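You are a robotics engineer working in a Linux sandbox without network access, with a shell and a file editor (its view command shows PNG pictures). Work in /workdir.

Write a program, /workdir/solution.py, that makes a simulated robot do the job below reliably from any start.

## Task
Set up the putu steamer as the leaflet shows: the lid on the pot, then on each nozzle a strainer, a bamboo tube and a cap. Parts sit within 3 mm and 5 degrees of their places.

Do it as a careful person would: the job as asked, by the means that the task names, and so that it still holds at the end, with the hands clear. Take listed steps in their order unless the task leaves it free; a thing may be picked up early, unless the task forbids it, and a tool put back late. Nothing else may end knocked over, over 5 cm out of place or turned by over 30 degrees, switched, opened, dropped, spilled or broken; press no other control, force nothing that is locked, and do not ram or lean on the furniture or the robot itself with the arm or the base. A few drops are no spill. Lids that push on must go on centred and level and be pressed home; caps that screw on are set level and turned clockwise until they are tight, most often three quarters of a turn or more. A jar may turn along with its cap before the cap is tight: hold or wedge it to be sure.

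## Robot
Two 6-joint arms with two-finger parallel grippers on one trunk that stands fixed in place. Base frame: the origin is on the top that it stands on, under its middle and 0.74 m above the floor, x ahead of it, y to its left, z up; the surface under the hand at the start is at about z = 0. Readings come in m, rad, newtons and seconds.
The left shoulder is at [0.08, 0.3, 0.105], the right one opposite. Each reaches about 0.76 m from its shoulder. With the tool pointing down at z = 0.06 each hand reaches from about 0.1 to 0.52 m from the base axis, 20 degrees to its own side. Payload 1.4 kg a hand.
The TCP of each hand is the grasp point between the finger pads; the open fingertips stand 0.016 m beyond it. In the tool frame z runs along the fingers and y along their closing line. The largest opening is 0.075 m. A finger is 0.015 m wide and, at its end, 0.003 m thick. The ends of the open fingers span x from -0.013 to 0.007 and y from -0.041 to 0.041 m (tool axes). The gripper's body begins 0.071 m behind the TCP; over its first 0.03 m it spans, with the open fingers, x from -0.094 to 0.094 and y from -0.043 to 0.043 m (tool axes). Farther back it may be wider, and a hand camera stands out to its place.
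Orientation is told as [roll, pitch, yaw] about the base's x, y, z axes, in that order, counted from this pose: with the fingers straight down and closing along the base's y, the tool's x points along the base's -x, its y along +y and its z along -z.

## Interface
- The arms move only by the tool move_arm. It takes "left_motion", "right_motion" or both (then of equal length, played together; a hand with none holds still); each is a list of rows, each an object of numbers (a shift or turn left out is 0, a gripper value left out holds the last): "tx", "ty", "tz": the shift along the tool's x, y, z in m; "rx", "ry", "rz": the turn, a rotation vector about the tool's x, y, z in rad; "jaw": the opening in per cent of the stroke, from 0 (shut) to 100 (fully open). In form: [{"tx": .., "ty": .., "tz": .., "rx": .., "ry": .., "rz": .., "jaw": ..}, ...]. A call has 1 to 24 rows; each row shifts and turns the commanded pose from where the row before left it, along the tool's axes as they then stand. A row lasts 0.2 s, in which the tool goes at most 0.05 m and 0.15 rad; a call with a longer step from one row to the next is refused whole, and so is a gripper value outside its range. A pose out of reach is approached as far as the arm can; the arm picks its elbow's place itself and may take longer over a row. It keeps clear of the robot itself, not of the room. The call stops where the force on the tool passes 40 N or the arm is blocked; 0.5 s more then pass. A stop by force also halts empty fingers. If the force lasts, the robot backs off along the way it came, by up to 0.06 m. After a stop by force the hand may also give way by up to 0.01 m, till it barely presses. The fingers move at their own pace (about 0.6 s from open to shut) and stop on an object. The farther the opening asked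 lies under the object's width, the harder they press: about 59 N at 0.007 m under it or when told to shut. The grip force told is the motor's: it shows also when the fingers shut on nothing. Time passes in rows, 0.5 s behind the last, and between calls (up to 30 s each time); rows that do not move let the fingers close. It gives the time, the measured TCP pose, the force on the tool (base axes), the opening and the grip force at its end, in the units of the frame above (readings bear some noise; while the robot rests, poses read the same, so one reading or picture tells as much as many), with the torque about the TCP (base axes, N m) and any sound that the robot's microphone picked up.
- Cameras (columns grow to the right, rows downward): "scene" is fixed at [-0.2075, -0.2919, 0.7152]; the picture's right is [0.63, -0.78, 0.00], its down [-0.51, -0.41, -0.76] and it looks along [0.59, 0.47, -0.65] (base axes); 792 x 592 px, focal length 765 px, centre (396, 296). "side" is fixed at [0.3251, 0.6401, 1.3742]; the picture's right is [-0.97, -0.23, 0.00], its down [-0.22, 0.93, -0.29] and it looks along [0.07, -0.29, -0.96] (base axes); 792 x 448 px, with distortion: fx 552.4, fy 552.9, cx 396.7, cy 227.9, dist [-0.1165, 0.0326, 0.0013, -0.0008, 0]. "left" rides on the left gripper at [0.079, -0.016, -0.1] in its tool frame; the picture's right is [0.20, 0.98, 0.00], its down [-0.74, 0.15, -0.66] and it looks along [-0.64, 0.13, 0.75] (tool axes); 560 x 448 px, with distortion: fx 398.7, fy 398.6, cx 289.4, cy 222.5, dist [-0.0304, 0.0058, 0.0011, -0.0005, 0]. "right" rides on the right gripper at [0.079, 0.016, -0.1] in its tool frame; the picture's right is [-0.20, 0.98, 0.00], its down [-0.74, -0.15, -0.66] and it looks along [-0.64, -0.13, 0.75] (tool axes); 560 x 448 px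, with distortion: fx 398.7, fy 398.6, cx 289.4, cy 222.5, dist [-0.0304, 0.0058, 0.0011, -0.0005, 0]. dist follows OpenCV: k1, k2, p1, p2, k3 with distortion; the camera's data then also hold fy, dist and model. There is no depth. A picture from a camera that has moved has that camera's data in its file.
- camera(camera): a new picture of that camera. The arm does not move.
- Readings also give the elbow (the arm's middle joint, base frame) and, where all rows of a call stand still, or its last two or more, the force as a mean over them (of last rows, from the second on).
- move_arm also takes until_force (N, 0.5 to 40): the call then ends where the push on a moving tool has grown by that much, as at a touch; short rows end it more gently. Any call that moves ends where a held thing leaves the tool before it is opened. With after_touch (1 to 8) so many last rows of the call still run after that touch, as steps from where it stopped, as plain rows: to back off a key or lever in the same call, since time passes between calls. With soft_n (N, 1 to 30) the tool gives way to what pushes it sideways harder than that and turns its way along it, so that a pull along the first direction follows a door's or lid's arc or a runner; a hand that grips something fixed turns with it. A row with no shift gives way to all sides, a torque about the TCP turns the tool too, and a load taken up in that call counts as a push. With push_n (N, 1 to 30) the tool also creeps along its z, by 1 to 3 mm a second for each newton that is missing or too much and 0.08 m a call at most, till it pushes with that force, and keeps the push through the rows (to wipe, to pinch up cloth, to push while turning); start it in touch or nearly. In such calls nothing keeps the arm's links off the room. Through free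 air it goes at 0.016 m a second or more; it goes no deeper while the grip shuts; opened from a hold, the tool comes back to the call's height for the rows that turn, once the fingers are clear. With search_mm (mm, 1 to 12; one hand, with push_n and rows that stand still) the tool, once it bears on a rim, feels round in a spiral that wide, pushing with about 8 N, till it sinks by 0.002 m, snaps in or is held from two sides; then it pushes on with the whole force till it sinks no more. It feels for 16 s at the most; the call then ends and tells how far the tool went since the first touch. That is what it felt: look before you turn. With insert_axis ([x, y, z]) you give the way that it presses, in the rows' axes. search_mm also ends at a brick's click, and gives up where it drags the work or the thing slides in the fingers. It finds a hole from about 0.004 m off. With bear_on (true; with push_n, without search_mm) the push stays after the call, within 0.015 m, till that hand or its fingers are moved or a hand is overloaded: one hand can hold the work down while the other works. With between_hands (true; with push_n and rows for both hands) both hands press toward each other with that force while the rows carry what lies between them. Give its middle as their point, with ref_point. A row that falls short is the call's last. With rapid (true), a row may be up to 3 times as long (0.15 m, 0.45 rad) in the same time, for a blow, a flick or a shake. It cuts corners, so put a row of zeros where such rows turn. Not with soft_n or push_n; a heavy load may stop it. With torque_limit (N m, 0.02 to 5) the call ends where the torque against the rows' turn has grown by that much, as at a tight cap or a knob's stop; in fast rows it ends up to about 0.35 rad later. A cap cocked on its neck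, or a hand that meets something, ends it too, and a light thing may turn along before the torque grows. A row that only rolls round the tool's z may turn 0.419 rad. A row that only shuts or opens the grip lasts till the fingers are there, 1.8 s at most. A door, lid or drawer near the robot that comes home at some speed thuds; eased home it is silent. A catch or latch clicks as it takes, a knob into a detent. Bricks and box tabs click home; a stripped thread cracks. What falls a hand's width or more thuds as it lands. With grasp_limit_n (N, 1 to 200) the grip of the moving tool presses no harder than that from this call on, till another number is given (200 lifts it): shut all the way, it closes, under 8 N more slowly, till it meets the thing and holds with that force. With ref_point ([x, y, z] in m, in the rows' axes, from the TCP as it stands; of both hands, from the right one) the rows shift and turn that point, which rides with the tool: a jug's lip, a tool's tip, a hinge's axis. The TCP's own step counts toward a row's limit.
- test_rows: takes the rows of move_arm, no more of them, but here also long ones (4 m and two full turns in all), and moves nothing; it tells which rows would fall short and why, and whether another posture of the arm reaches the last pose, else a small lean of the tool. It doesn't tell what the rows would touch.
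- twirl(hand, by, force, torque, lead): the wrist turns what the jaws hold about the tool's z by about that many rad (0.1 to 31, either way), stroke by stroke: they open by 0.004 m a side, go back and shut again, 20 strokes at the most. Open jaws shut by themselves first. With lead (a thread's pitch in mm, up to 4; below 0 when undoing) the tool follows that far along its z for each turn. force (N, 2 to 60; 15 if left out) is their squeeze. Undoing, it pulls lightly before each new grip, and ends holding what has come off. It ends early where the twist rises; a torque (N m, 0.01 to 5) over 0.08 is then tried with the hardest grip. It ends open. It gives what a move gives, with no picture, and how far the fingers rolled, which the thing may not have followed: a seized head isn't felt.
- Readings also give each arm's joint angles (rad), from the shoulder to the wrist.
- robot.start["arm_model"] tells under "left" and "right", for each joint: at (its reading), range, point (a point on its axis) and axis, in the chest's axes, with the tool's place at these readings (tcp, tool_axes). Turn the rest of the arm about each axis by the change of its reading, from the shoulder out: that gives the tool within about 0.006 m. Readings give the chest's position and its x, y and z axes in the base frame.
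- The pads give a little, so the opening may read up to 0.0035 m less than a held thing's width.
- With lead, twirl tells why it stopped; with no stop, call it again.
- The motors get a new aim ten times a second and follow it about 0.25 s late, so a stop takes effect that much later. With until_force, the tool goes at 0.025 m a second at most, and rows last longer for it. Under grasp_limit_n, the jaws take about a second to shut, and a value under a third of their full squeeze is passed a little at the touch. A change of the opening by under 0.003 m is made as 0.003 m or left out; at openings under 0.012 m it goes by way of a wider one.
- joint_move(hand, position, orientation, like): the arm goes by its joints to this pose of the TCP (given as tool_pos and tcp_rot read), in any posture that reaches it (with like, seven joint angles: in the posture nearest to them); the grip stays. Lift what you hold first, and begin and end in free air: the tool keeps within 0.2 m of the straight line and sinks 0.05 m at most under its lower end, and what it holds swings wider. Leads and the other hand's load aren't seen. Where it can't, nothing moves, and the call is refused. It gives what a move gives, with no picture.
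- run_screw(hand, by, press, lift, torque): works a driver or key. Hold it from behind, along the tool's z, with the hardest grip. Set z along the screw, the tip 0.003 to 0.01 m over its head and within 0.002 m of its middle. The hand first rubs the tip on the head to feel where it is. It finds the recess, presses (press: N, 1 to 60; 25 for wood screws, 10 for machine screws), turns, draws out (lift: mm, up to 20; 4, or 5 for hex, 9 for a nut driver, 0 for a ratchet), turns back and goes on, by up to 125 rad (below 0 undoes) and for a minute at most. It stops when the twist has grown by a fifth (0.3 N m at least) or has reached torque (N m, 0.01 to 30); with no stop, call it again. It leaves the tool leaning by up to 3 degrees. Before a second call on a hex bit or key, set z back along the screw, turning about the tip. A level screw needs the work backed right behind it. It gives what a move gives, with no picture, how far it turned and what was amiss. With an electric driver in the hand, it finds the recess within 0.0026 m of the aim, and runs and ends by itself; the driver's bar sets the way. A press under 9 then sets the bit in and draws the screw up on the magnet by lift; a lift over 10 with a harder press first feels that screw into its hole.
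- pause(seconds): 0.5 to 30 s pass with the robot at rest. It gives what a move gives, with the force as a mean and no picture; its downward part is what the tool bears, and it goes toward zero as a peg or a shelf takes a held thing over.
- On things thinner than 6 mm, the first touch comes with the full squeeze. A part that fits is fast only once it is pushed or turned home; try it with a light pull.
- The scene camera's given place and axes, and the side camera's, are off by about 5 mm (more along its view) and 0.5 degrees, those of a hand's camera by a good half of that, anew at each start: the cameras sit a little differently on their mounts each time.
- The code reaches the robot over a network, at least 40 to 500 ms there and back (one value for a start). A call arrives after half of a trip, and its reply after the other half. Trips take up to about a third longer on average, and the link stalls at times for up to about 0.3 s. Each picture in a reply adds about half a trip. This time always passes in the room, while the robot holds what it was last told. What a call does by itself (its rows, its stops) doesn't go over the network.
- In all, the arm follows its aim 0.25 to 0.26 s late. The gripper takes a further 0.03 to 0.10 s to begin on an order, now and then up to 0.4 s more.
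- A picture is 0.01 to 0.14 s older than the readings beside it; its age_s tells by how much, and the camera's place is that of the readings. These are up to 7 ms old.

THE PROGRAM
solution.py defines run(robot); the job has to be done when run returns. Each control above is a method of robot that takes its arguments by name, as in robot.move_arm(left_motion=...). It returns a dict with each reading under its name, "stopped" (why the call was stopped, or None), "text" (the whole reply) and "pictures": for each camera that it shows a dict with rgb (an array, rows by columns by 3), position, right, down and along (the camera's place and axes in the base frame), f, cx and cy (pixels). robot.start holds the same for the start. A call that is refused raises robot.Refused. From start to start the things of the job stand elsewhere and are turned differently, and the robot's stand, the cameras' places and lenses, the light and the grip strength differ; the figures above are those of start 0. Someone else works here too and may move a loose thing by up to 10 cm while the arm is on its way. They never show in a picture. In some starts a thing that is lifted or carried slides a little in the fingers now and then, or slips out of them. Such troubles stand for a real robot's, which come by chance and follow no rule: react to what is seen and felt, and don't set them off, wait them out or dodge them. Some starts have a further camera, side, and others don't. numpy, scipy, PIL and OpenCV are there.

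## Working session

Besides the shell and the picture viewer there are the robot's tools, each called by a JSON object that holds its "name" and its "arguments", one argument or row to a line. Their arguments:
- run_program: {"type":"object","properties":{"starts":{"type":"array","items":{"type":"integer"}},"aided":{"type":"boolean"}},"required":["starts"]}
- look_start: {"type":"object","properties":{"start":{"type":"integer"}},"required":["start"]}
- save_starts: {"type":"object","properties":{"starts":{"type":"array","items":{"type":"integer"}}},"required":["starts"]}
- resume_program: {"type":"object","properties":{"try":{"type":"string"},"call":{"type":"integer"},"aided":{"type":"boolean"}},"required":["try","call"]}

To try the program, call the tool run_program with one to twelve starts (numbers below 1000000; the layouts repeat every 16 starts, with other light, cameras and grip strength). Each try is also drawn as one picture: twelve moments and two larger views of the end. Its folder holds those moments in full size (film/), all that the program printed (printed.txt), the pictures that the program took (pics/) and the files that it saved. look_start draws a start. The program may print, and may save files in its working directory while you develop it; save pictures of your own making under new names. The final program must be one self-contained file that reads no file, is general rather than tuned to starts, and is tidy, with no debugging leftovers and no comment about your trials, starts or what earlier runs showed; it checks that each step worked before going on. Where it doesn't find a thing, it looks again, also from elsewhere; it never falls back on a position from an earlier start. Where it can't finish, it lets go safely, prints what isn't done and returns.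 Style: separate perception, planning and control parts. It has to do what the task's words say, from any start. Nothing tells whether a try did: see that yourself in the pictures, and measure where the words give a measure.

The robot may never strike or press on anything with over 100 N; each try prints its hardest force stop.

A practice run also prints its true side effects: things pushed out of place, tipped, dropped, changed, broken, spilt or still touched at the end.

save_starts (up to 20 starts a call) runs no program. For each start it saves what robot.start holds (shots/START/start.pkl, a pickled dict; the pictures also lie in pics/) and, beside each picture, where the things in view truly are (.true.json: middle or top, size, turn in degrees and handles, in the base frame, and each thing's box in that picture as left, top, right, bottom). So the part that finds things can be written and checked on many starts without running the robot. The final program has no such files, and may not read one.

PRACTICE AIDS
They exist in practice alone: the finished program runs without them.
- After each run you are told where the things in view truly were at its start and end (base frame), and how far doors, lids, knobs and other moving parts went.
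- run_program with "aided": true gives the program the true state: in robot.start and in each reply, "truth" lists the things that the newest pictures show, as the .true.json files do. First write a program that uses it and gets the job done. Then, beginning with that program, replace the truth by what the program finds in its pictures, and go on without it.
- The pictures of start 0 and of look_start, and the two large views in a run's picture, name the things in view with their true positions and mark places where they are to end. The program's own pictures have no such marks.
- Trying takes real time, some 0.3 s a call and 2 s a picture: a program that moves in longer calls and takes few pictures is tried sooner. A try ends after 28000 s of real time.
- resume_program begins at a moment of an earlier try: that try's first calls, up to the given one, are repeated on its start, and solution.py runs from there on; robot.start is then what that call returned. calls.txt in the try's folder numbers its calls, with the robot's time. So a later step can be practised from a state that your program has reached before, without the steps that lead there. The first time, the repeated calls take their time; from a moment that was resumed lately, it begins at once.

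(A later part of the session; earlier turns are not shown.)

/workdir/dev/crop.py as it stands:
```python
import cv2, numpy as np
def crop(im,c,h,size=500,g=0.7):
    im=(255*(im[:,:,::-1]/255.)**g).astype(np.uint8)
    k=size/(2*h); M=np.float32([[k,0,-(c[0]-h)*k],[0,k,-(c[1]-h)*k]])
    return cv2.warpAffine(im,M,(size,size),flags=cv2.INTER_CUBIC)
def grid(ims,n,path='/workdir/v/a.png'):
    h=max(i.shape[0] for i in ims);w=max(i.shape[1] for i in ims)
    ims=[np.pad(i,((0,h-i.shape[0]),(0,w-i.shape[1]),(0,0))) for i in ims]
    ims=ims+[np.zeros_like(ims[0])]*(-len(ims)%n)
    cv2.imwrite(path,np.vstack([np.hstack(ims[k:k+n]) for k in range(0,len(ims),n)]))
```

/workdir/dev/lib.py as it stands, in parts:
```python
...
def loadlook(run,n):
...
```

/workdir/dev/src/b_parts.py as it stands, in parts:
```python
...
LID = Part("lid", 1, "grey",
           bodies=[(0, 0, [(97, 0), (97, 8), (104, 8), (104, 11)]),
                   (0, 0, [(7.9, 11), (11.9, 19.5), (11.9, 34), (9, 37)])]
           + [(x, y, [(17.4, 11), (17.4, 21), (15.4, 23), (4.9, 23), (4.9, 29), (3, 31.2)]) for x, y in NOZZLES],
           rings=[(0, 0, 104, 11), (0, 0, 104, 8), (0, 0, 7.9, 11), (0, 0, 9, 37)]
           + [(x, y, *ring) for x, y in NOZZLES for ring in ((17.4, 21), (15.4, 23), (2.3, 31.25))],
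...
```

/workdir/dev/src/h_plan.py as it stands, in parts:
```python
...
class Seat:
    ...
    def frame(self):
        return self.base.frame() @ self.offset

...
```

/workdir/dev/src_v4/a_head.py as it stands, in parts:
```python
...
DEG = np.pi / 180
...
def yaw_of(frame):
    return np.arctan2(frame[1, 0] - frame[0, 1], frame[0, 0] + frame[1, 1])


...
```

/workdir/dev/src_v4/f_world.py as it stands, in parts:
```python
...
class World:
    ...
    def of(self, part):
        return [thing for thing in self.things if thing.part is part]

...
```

```bash
cd /workdir/dev; cat src/d_track.py
```

```text
# ======================================================================================================
# Perception: pictures, and fitting a model to one
# ======================================================================================================

def reported_pose(data):
    return pose(data["position"], Rotation.from_matrix(np.c_[data["right"], data["down"], data["along"]]).as_matrix())


class Picture:
    """One camera picture, with the camera's lens and its pose as reported."""

    def __init__(self, data):
        self.rgb = np.asarray(data["rgb"], np.float32)
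        self.height, self.width = self.rgb.shape[:2]
        self.reported = reported_pose(data)
        self.focal = np.array([data["f"], data.get("fy") or data["f"]], float)
        self.centre = np.array([data["cx"], data["cy"]], float)
        self.distortion = np.zeros(5) if data.get("dist") is None else np.asarray(data["dist"], float)
        self.smooth = cv2.GaussianBlur(self.rgb, (0, 0), 0.8)
        self.slopes = colour_slopes(self.smooth)
        self.grain = max(float(np.percentile(np.sqrt(self.slopes[..., 2]), 35)), 0.4)
        self.directions = cv2.GaussianBlur(edge_directions(self.slopes, 5 * self.grain), (0, 0), 1.0)

    def project(self, points):
        """Pixels of points in the camera's frame; points that are far out of view get negative ones."""
        depth = np.maximum(points[..., 2], 1e-3)
        x, y = points[..., 0] / depth, points[..., 1] / depth
        k1, k2, p1, p2, k3 = self.distortion
        r2 = np.minimum(x * x + y * y, 2.0)
        gain = 1 + r2 * (k1 + r2 * (k2 + r2 * k3))
        bent = np.stack([x * gain + 2 * p1 * x * y + p2 * (r2 + 2 * x * x),
                         y * gain + 2 * p2 * x * y + p1 * (r2 + 2 * y * y)], axis=-1)
        return np.where(r2[..., None] < 2.0, bent * self.focal + self.centre, -1000.0)

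    def contains(self, pixels, border=2):
        return ((pixels >= border) & (pixels < [self.width - 1 - border, self.height - 1 - border])).all(axis=-1)

    def flow(self, frame, points):
        """How the pixels of a part's points change with a step of the part: points by 2 by 6."""
        seen = carry(frame, points)
        pixels = self.project(seen)
        lens = np.stack([self.project(seen + 1e-5 * axis) - pixels for axis in np.eye(3)], axis=-1) / 1e-5
        motion = np.concatenate([-skew(points), np.broadcast_to(np.eye(3), (len(points), 3, 3))], axis=2)
        return pixels, lens @ frame[:3, :3] @ motion


def sample(image, pixels):
    """An image's values at a two-dimensional array of pixels."""
    pixels = np.asarray(pixels, np.float32)
    return cv2.remap(image, pixels[..., 0], pixels[..., 1], cv2.INTER_LINEAR, borderMode=cv2.BORDER_CONSTANT)


def colour_slopes(image):
    """Per pixel, the squared colour gradient: its two double-angle parts and its size."""
    gx, gy = (cv2.Sobel(image, cv2.CV_32F, *order, scale=1 / 8) for order in ((1, 0), (0, 1)))
    xx, yy, xy = (gx * gx).sum(axis=2), (gy * gy).sum(axis=2), (gx * gy).sum(axis=2)
    return np.dstack([xx - yy, 2 * xy, xx + yy])


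def edge_directions(slopes, level):
    """Double-angle vectors across the edges, of length 1 where an edge is well above the level."""
    return slopes[..., :2] / (slopes[..., 2:] + np.float32(level ** 2))


def doubled(normals):
    return np.stack([normals[..., 0] ** 2 - normals[..., 1] ** 2, 2 * normals[..., 0] * normals[..., 1]], axis=-1)


class Fit:
    """A model's pose in a camera's frame, what the picture tells of it, and how well it bears it out."""

    def __init__(self, frame, information=np.zeros((6, 6)), support=0.0, count=0, spots=0):
        self.frame, self.information = frame, information
        self.support, self.count, self.spots = support, count, spots

    @property
    def merit(self):
        return self.support * self.count / (self.count + 30) + 0.02 * self.spots


class Tracker:
    """Fits a model's outline to the edges in one picture. `hidden` tells which points in the camera's
    frame other things cover."""

    def __init__(self, picture, model, hidden):
        self.picture, self.model, self.hidden = picture, model, hidden

    def outline(self, frame, spacing):
        """The pixels of the outline's points in view, their normals, and their flow with a step of the model."""
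        distance = np.linalg.norm(carry(frame, self.model.middle))
        points, tangents = self.model.outline(inverse(frame)[:3, 3], spacing * distance / self.picture.focal[0])
        pixels, flow = self.picture.flow(frame, points)
        along = unit(np.einsum("nij,nj->ni", flow[:, :, 3:], tangents))
        seen = self.picture.contains(pixels) & ~self.hidden(carry(frame, points))
        return pixels[seen], np.c_[along[:, 1], -along[:, 0]][seen], flow[seen]

    def guesses(self, expected, doubt):
        """Poses that span the ways in which the outline may be deformed, and how far it may have slid."""
        _, normals, flow = self.outline(expected, 6)
        if len(normals) < 8:
            return [], 0
        root = np.linalg.cholesky(doubt)
        motion = np.einsum("ni,nij->nj", normals, flow) @ root
        slide = np.linalg.lstsq(normals, motion, rcond=0.05)[0]
        _, sizes, modes = np.linalg.svd((motion - normals @ slide) / np.sqrt(len(normals)), full_matrices=False)
        for pitch in 1.5 * 1.4 ** np.arange(30):
            counts = np.rint(2.2 * sizes / pitch).astype(int)
            if np.prod(2 * counts + 1) <= 100:
                break
        grid = np.array(list(itertools.product(*[np.arange(-n, n + 1) * 2.2 / max(n, 1) for n in counts])))
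        grid = grid[np.linalg.norm(grid, axis=1) < 3.2]
        return expected @ nudge(grid @ modes @ root.T), np.clip(3 * np.linalg.norm(slide, 2), 3, 60)

    def search(self, guesses, reach, keep=2):
        """The best few of the guesses, each slid across the picture by up to `reach` pixels."""
        reach = int(reach)
        field = np.pad(self.picture.directions, ((reach, reach), (reach, reach), (0, 0)))
        size = 2 * reach + 1
        found = []
        for frame in guesses:
            pixels, normals, _ = self.outline(frame, 6)
            if len(pixels) < 8:
                continue
            total = np.zeros((size, size), np.float32)
            for (u, v), direction in zip(np.rint(pixels).astype(int), doubled(normals).astype(np.float32)):
                total += field[v:v + size, u:u + size] @ direction
            row, column = np.unravel_index(total.argmax(), total.shape)
            middle = carry(frame, self.model.middle)
            slid = middle + np.r_[(np.array([column, row]) - reach) / self.picture.focal * middle[2], 0]
            found.append((total.max() / (len(pixels) + 15), pose(rotation=aligning(middle, slid)) @ frame))
        return [frame for _, frame in sorted(found, key=lambda entry: -entry[0])[:keep]]

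    def edges(self, pixels, normals, width):
        """Along each normal, the offsets and strengths (0 to 1) of the edges that run with the outline."""
        offsets = np.arange(-width, width + 0.1, 0.5)
        slopes = sample(self.picture.slopes, pixels[:, None] + offsets[:, None] * normals[:, None])
        size = np.sqrt(np.maximum(np.einsum("nsk,nk->ns", slopes[..., :2], doubled(normals)), 0))
        before, here, after = size[:, :-2], size[:, 1:-1], size[:, 2:]
        peak = (here >= before) & (here > after)
        places = offsets[1:-1] + 0.25 * (before - after) / np.minimum(before - 2 * here + after, -1e-6)
        return np.where(peak, places, 0), peak * here ** 3 / (here ** 3 + (3.5 * self.picture.grain) ** 3)

    def refine(self, frame, expected, doubt, spots=None, rounds=((6, 2.0), (4, 1.2), (3, 0.7))):
        """Pulls the outline onto the edges; `doubt` is the covariance of a step from the expected pose."""
        prior = np.linalg.inv(doubt)
        for width, blur in rounds:
            pixels, normals, flow = self.outline(frame, 3)
            if len(pixels) < 12:
                return Fit(frame)
            motion = np.einsum("ni,nij->nj", normals, flow)
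            places, strengths = self.edges(pixels, normals, width)
            held_matrix, held_pull = prior, -prior @ step_between(expected, frame)
            if spots is not None:
                centres, flow = self.picture.flow(frame, spots[0])
                flow, miss = flow.reshape(-1, 6) / 0.3, (spots[1] - centres).ravel() / 0.3
                blind = across(flow[:, 2])
                held_matrix, held_pull = held_matrix + flow.T @ blind @ flow, held_pull + flow.T @ blind @ miss
            step = np.zeros(6)
            for spread in blur * np.array([1.4, 1.2, 1, 0.9, 0.8, 0.7]):
                likely = strengths * np.exp(-0.5 * ((places - (motion @ step)[:, None]) / spread) ** 2)
                share = likely / (likely.sum(axis=1, keepdims=True) + 0.15)
                weight = (strengths * share).sum(axis=1) / (spread + 0.3) ** 2
                target = (share * places).sum(axis=1) / (share.sum(axis=1) + 1e-9)
                matrix = motion.T @ (weight[:, None] * motion) + held_matrix
                step = np.linalg.solve(matrix, motion.T @ (weight * target) + held_pull)
            frame = frame @ nudge(step)
        close = np.abs(places - (motion @ step)[:, None]) < 0.9
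        support = float((strengths * close).max(axis=1).mean())
        return Fit(frame, matrix - prior, support, len(pixels), 0 if spots is None else len(spots[0]))

    def match_spots(self, frame):
        """The model slid onto its pattern of dark holes: the pose and the pairs of points and pixels, or None."""
        picture, spots = self.picture, self.model.spots
        middle = carry(frame, spots[0])
        radius = self.model.radius * picture.focal[0] / middle[2]
        centre = picture.project(middle)
        if radius < 20 or not picture.contains(centre) or inverse(frame)[2, 3] < spots[0, 2]:
            return None
        blobs = dark_blobs(picture.rgb[..., 0], centre, 1.3 * radius, 0.035 * radius)
        if len(blobs) < 9:
            return None
        best = (0, None)
        shifts = blobs[np.linalg.norm(blobs - centre, axis=1) < 0.3 * radius] - centre
        for yaw, shift in itertools.product(np.arange(0, 60, 4) * DEG, shifts):
            turned = frame @ standing([0, 0, 0], yaw)
            gaps = cdist(picture.project(carry(turned, spots)) + shift, blobs)
            score = np.exp(-0.5 * (gaps.min(axis=1) / (0.045 * radius)) ** 2).sum()
            if score > best[0]:
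                best = (score, turned, gaps.argmin(axis=1), gaps.min(axis=1) < 0.09 * radius)
        if best[0] < 7:
            return None
        _, turned, partner, good = best
        damping = np.diag(1 / np.square([0.1, 0.1, 1, 0.02, 0.02, 0.02]))
        for limit in (0.06 * radius, 0.035 * radius, 0.7):
            pixels, flow = picture.flow(turned, spots[good])
            flow = flow.reshape(-1, 6)
            miss = (blobs[partner[good]] - pixels).ravel()
            turned = turned @ nudge(np.linalg.solve(flow.T @ flow + 0.1 * damping, flow.T @ miss))
            gaps = cdist(picture.project(carry(turned, spots)), blobs)
            partner, good = gaps.argmin(axis=1), gaps.min(axis=1) < limit
            if good.sum() < 10:
                return None
        back = standing([0, 0, 0], step_between(frame, turned)[2])
        return turned @ inverse(back), (carry(back, spots[good]), blobs[partner[good]])

    def fit(self, expected, doubt):
        """The best fit near an expected pose; `doubt` is the covariance of a step from that pose."""
        best = Fit(expected)
        loose = 9 * doubt + np.diag(np.square([2 * DEG] * 3 + [2 * MM] * 3))
        for frame in self.search(*self.guesses(expected, doubt)):
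            fit = self.refine(frame, expected, loose)
            matched = self.match_spots(fit.frame) if len(self.model.spots) else None
            if matched:
                fit = self.refine(matched[0], expected, loose, matched[1], rounds=((3, 1.0), (3, 0.7)))
            if fit.merit > best.merit:
                best = fit
        return best


def across(direction):
    """The matrix that takes a direction's share out of vectors."""
    return np.eye(len(direction)) - np.outer(unit(direction), unit(direction))


def dark_blobs(channel, centre, reach, size):
    """The middles of small dark blobs around a pixel."""
    left, top = np.maximum(np.rint(centre - reach).astype(int), 0)
    patch = np.log(channel[top:int(centre[1] + reach) + 1, left:int(centre[0] + reach) + 1] + 10)
    smooth = cv2.GaussianBlur(patch, (0, 0), max(0.7 * size, 0.7))
    kernel = cv2.getStructuringElement(cv2.MORPH_ELLIPSE, (2 * int(2.5 * size) + 3,) * 2)
    depth = cv2.morphologyEx(smooth, cv2.MORPH_BLACKHAT, kernel)
    peaks = (depth >= cv2.dilate(depth, np.ones((5, 5), np.uint8))) & (depth > 0.07)
    half = int(1.8 * size + 1.5)
    across, down = np.meshgrid(*[np.arange(-half, half + 1)] * 2)
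    blobs = []
    for row, column in np.argwhere(peaks[half:-half, half:-half]) + half:
        window = depth[row - half:row + half + 1, column - half:column + half + 1] - 0.45 * depth[row, column]
        labels = cv2.connectedComponents((window > 0).astype(np.uint8), connectivity=4)[1]
        weight = window * (labels == labels[half, half])
        blobs.append([left + column + (weight * across).sum() / weight.sum(),
                      top + row + (weight * down).sum() / weight.sum()])
    return np.array(blobs).reshape(-1, 2)
```

```bash
cd /workdir/runs; sed -n '33,62p' 019_start105/log.txt | cut -c1-200; sed -n '560,570p;1088,1098p;1208,1218p' 020_start27/log.txt | cut -c1-200; cat ../dev/vl.py ../dev/lib.py
```

```text
    c26 59s l m8 at[663.6 325.1 35.0] t40 err[-1.6 0.9 0.6] F[-3 -1 -0] gap48.0 
  #17 left c27 0.5s lid:0.78[11 -10 -0]
    c28 61s l m4 at[665.4 324.6 34.2] t40 err[-0.2 0.5 2.5] F[-1 0 -0] gap48.0 
    c29 63s l m4 at[666.0 325.0 34.4] t40 err[0.4 0.8 2.7] F[-2 -1 0] gap48.0 
    c30 64s l m4 at[665.5 324.4 30.4] t40 err[-0.1 0.2 -1.3] F[0 0 1] gap48.0 
    c31 65s l m1 at[665.9 324.5 29.6] t40 err[0.3 0.3 -2.1] F[1 1 2] gap23.4 
    c32 68s l m12 at[661.1 324.2 41.8] t39 err[-2.9 -0.2 -10.1] F[-1 1 -5] gap23.4 
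  #18 left c33 0.5s lid*:0.78[9 -10 -2]t1
  #19 scene c34 0.4s lid*:0.73[10 -11 -1]t1 pot:0.81[9 -7 -1] tub:0.86[10 -10 0] tub:0.83[5 -8 1] cap:0.76[4 -7 -0] cap:0.65[7 -7 -0]
  #20 side c35 0.3s pot:0.82[10 -7 -1] tub:0.78[10 -10 0] tub:0.83[7 -9 -0] tub:0.76[5 -9 1] cap:0.88[4 -7 -0] cap:0.84[9 -9 0] cap:0.78[7 -7 -0] str:0.95[10 -10 -1] str:0.87[10 -10 -1]
put lid[0.668 0.324 0.010] seatNone (cpu 21)
    c36 76s l m20 at[478.4 296.2 196.2] t37 err[-0.3 0.7 -1.6] F[0 -0 -3] gap23.2 
    c37 80s l m20 at[277.6 239.9 124.7] t40 err[-2.4 1.5 0.3] F[2 0 -2] gap23.1 
  #21 left c38 1.7s lid*:MISSED0.19 lid*:MISSED0.30 lid*:MISSED0.38 tub:HIDDEN0.89 tub:0.64[5 -9 1]
TROUBLE the lid isn't where it was
recover (cpu 23)
    c39 84s l m7 at[275.0 241.4 138.3] t39 err[-2.4 1.4 -2.1] F[1 -0 -6] gap23.1 
set_down lid[0.279 0.236 0.107] (cpu 23)
lay lid[0.279 0.236 0.107] spot[0.67 0.32 -0.00]L0 (cpu 23)
    c40 89s l m20 at[489.7 295.8 160.9] t36 err[-4.8 -0.5 -0.7] F[-1 -0 -5] gap23.1 
    c41 94s l m20 at[663.1 324.1 47.8] t40 err[-3.1 0.9 2.8] F[1 1 -4] gap23.1 
  #22 left c42 1.7s lid*:MISSED0.34 lid*:MISSED0.34 lid*:MISSED0.34
    c43 98s l m5 at[662.5 324.2 40.3] t40 err[-3.8 0.6 5.2] F[1 -0 -2] gap23.1 
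    c44 99s l m4 at[667.0 324.2 39.6] t41 err[0.7 0.5 5.1] F[-2 -0 -4] gap23.1 
    c45 101s l m4 at[668.3 324.3 39.6] t41 err[2.2 0.7 5.4] F[1 -0 -2] gap23.1 
    c46 102s l m4 at[669.3 324.4 39.2] t42 err[3.4 0.7 5.3] F[1 0 -1] gap23.1 
    c47 104s l m4 at[669.8 324.4 39.0] t42 err[4.0 0.7 5.1] F[-2 -0 -2] gap23.1 
    c48 106s l m8 at[671.7 325.1 38.6] t43 err[5.9 1.4 12.3] F[2 0 0] gap23.1 
    c49 108s l m8 at[672.9 324.7 40.3] t43 err[-0.1 -0.4 -0.9] F[-3 0 4] gap23.1 
    c50 109s l m1 at[671.5 325.5 33.5] t43 err[-1.6 0.3 -7.7] F[-6 -1 -1] gap36.2 
    c430 727s l m4 at[366.5 170.6 194.5] t25 err[0.2 1.5 -1.1] F[0 0 -0] gap69.6 
    c431 730s l m10 at[375.8 166.3 145.4] t25 err[-2.0 0.4 0.8] F[0 -1 -0] gap69.6 
  #169 left c432 0.2s lid:0.81x19[-4 2 -1] tub:HIDDEN0.34 tub:HIDDEN0.76x60
    c433 732s l m4 at[375.2 167.7 142.5] t25 err[-3.4 0.4 0.5] F[-0 0 -0] gap69.6 
    c434 734s l m4 at[377.3 167.7 140.7] t25 err[-1.5 0.5 -1.4] F[-0 0 -2] gap69.6 
    c435 736s l m1 at[379.2 167.1 141.1] t25 err[0.3 -0.0 -1.1] F[-1 0 -0] gap44.9 
    c436 738s l m10 at[381.4 167.7 185.8] t26 err F[0 -2 0] gap30.2 stopped in row 8 (left hand): the held thing left the tool; the commanded pose is now the measured one
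TROUBLE stopped in row 8 (left hand): the held thing left the tool; the commanded pose is now the measured one
recover (cpu 107)
    c437 739s l m1 at[381.4 167.4 185.7] t26 err F[-0 0 1] gap58.3 
suspect_seats tube[0.386 0.166 0.123] (cpu 107)
    c829 1373s l m4 at[268.2 -7.4 31.0] t-35 err[0.1 -1.0 -2.7] F[-0 -0 -0] gap69.6 
    c830 1375s l m4 at[268.0 -6.3 31.7] t-35 err[-0.2 -0.0 -2.0] F[0 1 -0] gap69.6 
    c831 1376s l m4 at[267.9 -5.9 32.1] t-35 err[-0.4 0.4 -1.7] F[-1 -1 -1] gap69.6 
    c832 1378s l m4 at[268.4 -6.6 33.3] t-35 err[0.1 -0.3 -0.6] F[-0 -1 0] gap69.6 
    c833 1380s l m1 at[269.0 -6.0 34.5] t-36 err[0.7 0.3 0.5] F[0 -0 -0] gap44.2 
    c834 1382s l m8 at[269.1 -5.1 57.7] t-36 err[-0.2 0.7 -1.9] F[-0 0 -0] gap44.2 
  #309 left c835 0.4s tub*:0.87[-3 4 1]t90 cap:HIDDEN0.78
lay tube[0.271 -0.008 0.024] spot[0.22 -0.06 0.00]L180 (cpu 174)
    c836 1386s l m18 at[267.1 -8.1 63.0] t-31 err F[0 -1 -0] gap19.2 stopped in row 6 (left hand): the held thing left the tool; the commanded pose is now the measured one
TROUBLE stopped in row 6 (left hand): the held thing left the tool; the commanded pose is now the measured one
recover (cpu 174)
    c928 1606s l m5 at[372.2 170.8 166.2] t30 err[0.1 0.5 -1.3] F[1 -0 1] gap44.9 
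    c929 1608s l m4 at[372.1 170.6 166.3] t30 err[-0.0 0.3 -1.2] F[0 1 0] gap44.9 
  #353 left c930 0.4s lid:HIDDEN0.39 tub:HIDDEN0.30 tub*:0.68[-1 -8 1]t180
      miss [-0.1 0.8 27.5] lean 0.3
    c931 1612s l m13 at[381.9 164.8 163.0] t35 err[11.0 -5.3 27.5] F[-2 1 9] gap44.9 
  #354 left c932 0.3s tub:HIDDEN0.24 tub*:0.73x33[-2 -8 0]t180
      miss [9.6 -5.2 25.3] lean 0.2
    c933 1617s l m21 at[382.6 165.5 161.9] t42 err[14.5 -7.3 27.5] F[-2 1 6] gap44.9 
  #355 left c934 0.5s tub:HIDDEN0.21 tub*:MISSED0.90x44 tub*:MISSED0.43 tub*:MISSED0.43 str:HIDDEN0.35
TROUBLE the tube isn't where it was
recover (cpu 264)
# view looks: vl.py size cols run:n[:part] ...
from lib import *
def replay(run,n):
    d=loadlook(run,n); w=d['world']; pic=Picture(d['data']); arm=w.arms.get(d['name'])
    if arm: arm.note(pic.reported@inverse(arm.mount))
    return d,w,View(w,d['name'],pic,d['palettes'][d['name']])
if __name__=='__main__':
  ims=[]; size=int(sys.argv[1])
  for a in sys.argv[3:]:
    run,n,*p=a.split(':'); d,w,v=replay(run+'' if '_' in run else run,n); items=[]; txt=a+' '
    for th in sorted(w.things,key=lambda t:PARTS.index(t.part)):
        v.last=None; r=v.follow(th)
        if v.last is not None and (not p or p[0]=='all' or th.part.name.startswith(p[0])): items.append((th.part,v.last.frame)); txt+=f'{th.part.name[:3]}:{r[0]}{v.last.support:.2f} '
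    if p and p[0] not in('all','none') and items: items=[min(items,key=lambda i:np.linalg.norm(i[1][:3,3]))]
    im=overlay(v.picture,items,size,full=not p or p[0] in('all','none'),text=txt)
    ims.append(im[::-1,::-1].copy() if 0 else im)
  grid(ims,int(sys.argv[2]))
import glob, pickle, os, sys, time
for f in sorted(glob.glob('/workdir/dev/src/*.py')): exec(compile(open(f).read(),f,'exec'))
from crop import crop, grid
from base import fk, ik, IDX
np.set_printoptions(precision=4,suppress=True,linewidth=170)
def loadlog(run): return pickle.load(open(f'/workdir/runs/{run}/log.pkl','rb'))
def overlay(pic,items,size=400,full=False,text=''):
    U=[pic.project(carry(fr,np.vstack([m.outline(inverse(fr)[:3,3],np.linalg.norm(fr[:3,3])/pic.focal[0]*4)[0],m.spots]))) for m,fr in items]
    U=np.vstack(U) if U else np.zeros((0,2)); U=U[pic.contains(U,0)]
    if full or not len(U): c=np.array([pic.width,pic.height])/2; h=pic.width/2
    else: c=(U.min(0)+U.max(0))/2; h=(U.max(0)-U.min(0)).max()/2+8
    im=crop(pic.rgb,c,h,size)
    for u in (U-c+h)*size/(2*h): cv2.circle(im,tuple(int(round(x*16)) for x in u),14,(0,0,255),-1,cv2.LINE_AA,4)
    cv2.putText(im,text,(3,14),0,.45,(255,255,255),1,cv2.LINE_AA); return im
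class _U(pickle.Unpickler):
    def persistent_load(s,n): return globals()[n]
def loadlook(run,n):
    d='/workdir/runs/'+run.replace('.','_start')
    d=_U(open(f'{d}/looks/{int(n):03d}.pkl','rb')).load()
    for th in d['world'].things:
        if not hasattr(th,'attitude'): th.attitude=np.eye(4)
    for a in d['world'].arms.values():
        if not hasattr(a,'parked'): a.parked=REST
    for k,p in d['palettes'].items():
        if not hasattr(p,'samples'): p.samples=np.tile(p.table,(100,1))
    return d
```

```bash
cd /workdir/dev; python vl.py 430 3 019.105:18:all 019.105:21:all 014.21:0:none 2>&1 | tail -1; grep -n "lid\*:MISSED" ../runs/014_start21/log.txt | cut -c1-100; python vl.py 430 3 019.105:18:all 019.105:21:all 019.105:22:all 020.31:101:all 020.31:102:all 020.31:75:all; python - <<'E'
from lib import *
for n in (18,21,22):
    d=loadlook('019.105',n); print([t for t in d['truth'] if 'lid' in t['name']], [yaw_of(t.frame())/DEG for t in d['world'].of(LID)])
E
```

```text
FileNotFoundError: [Errno 2] No such file or directory: '/workdir/runs/014_start21/looks/000.pkl'
97:  #48 left c80 16.4s lid*:MISSED0.22 lid*:MISSED0.33 lid*:MISSED0.29
105:  #49 left c84 83.2s lid*:MISSED0.32 lid*:MISSED0.30 lid*:MISSED0.30
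[{'name': 'nozzle lid', 'centre': [0.658, 0.334, 0.032], 'size': [0.208, 0.208, 0.037], 'yaw': -126.0, 'tilt': 1, 'foot_top_z': [0.01, 0.055]}, {'name': 'lid', 'centre': [1.088, 0.284, 0.12], 'size': [0.086, 0.086, 0.018], 'yaw': -120.0, 'tilt': 0, 'foot_top_z': [0.111, 0.129]}] [np.float64(-36.73996750924085)]
[{'name': 'nozzle lid', 'centre': [0.273, 0.241, 0.102], 'size': [0.208, 0.208, 0.037], 'yaw': 178.0, 'tilt': 1, 'foot_top_z': [0.082, 0.123]}] [np.float64(-95.21328871895996)]
[{'name': 'nozzle lid', 'centre': [0.66, 0.334, 0.027], 'size': [0.208, 0.208, 0.037], 'yaw': -124.0, 'tilt': 0, 'foot_top_z': [0.008, 0.045]}, {'name': 'lid', 'centre': [1.088, 0.284, 0.12], 'size': [0.086, 0.086, 0.018], 'yaw': -120.0, 'tilt': 0, 'foot_top_z': [0.111, 0.129]}] [np.float64(-36.41781070096008)]
```

View /workdir/v/a.png

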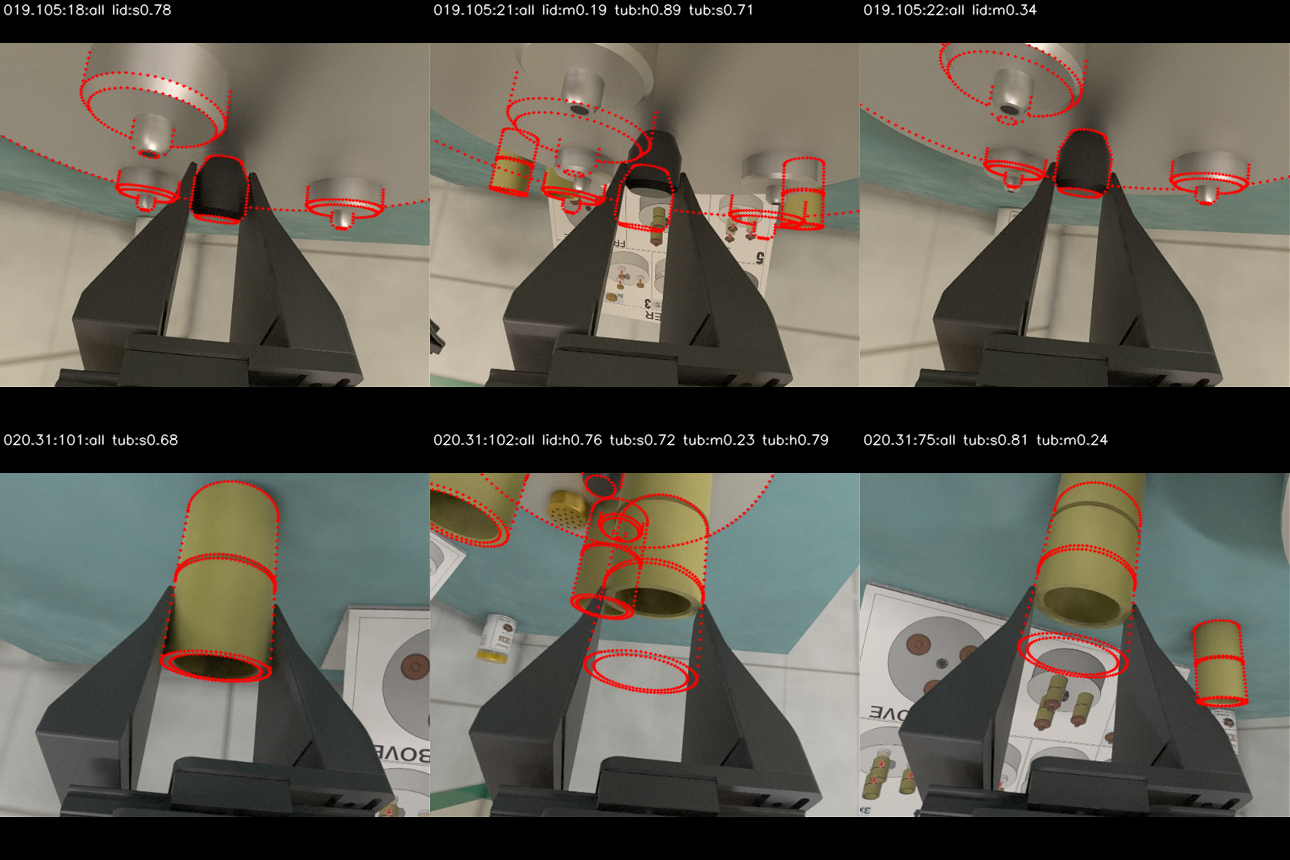

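```bash
cd /workdir/runs; for f in 01[5-9]_*/log.txt 020_*/log.txt; do n=$(grep -c " lid:\(HIDDEN\|MISSED\|GONE\)0\.[0-4]" $f); [ $n -gt 0 ] && echo $f $n $(grep -o "^  #[0-9]* [a-z]* .* lid:\(HIDDEN\|MISSED\|GONE\)0\.[0-4]." $f | awk '{print $1,$NF}' | head -6); done; cat 01[5-9]_*/log.txt | grep -o "[a-z]*\*:0\.[0-9]" | sort | uniq -c; cat 01[5-9]_*/log.txt | grep -o "[a-z]*\*:HIDDEN0\.[0-9]" | sort | uniq -c
```

```text
017_start83/log.txt 2 #16 lid:HIDDEN0.09 #17 lid:GONE0.07
017_start90/log.txt 1 #6 lid:HIDDEN0.32
020_start24/log.txt 1 #147 lid:HIDDEN0.39
020_start27/log.txt 17 #72 lid:HIDDEN0.29 #82 lid:HIDDEN0.42 #90 lid:HIDDEN0.18 #91 lid:HIDDEN0.18 #92 lid:HIDDEN0.20 #93 lid:HIDDEN0.18
020_start30/log.txt 1 #5 lid:HIDDEN0.36
020_start31/log.txt 29 #107 lid:HIDDEN0.34 #110 lid:HIDDEN0.42 #115 lid:HIDDEN0.33 #120 lid:HIDDEN0.32 #125 lid:HIDDEN0.26 #126 lid:HIDDEN0.27
      2 cap*:0.6
     40 cap*:0.7
    189 cap*:0.8
     13 cap*:0.9
     31 lid*:0.6
    119 lid*:0.7
     72 lid*:0.8
     16 lid*:0.9
     13 str*:0.5
     69 str*:0.6
    152 str*:0.7
     86 str*:0.8
     20 str*:0.9
     48 tub*:0.6
    170 tub*:0.7
     22 tub*:0.8
      3 tub*:0.9
      1 lid*:HIDDEN0.2
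      1 lid*:HIDDEN0.7
```

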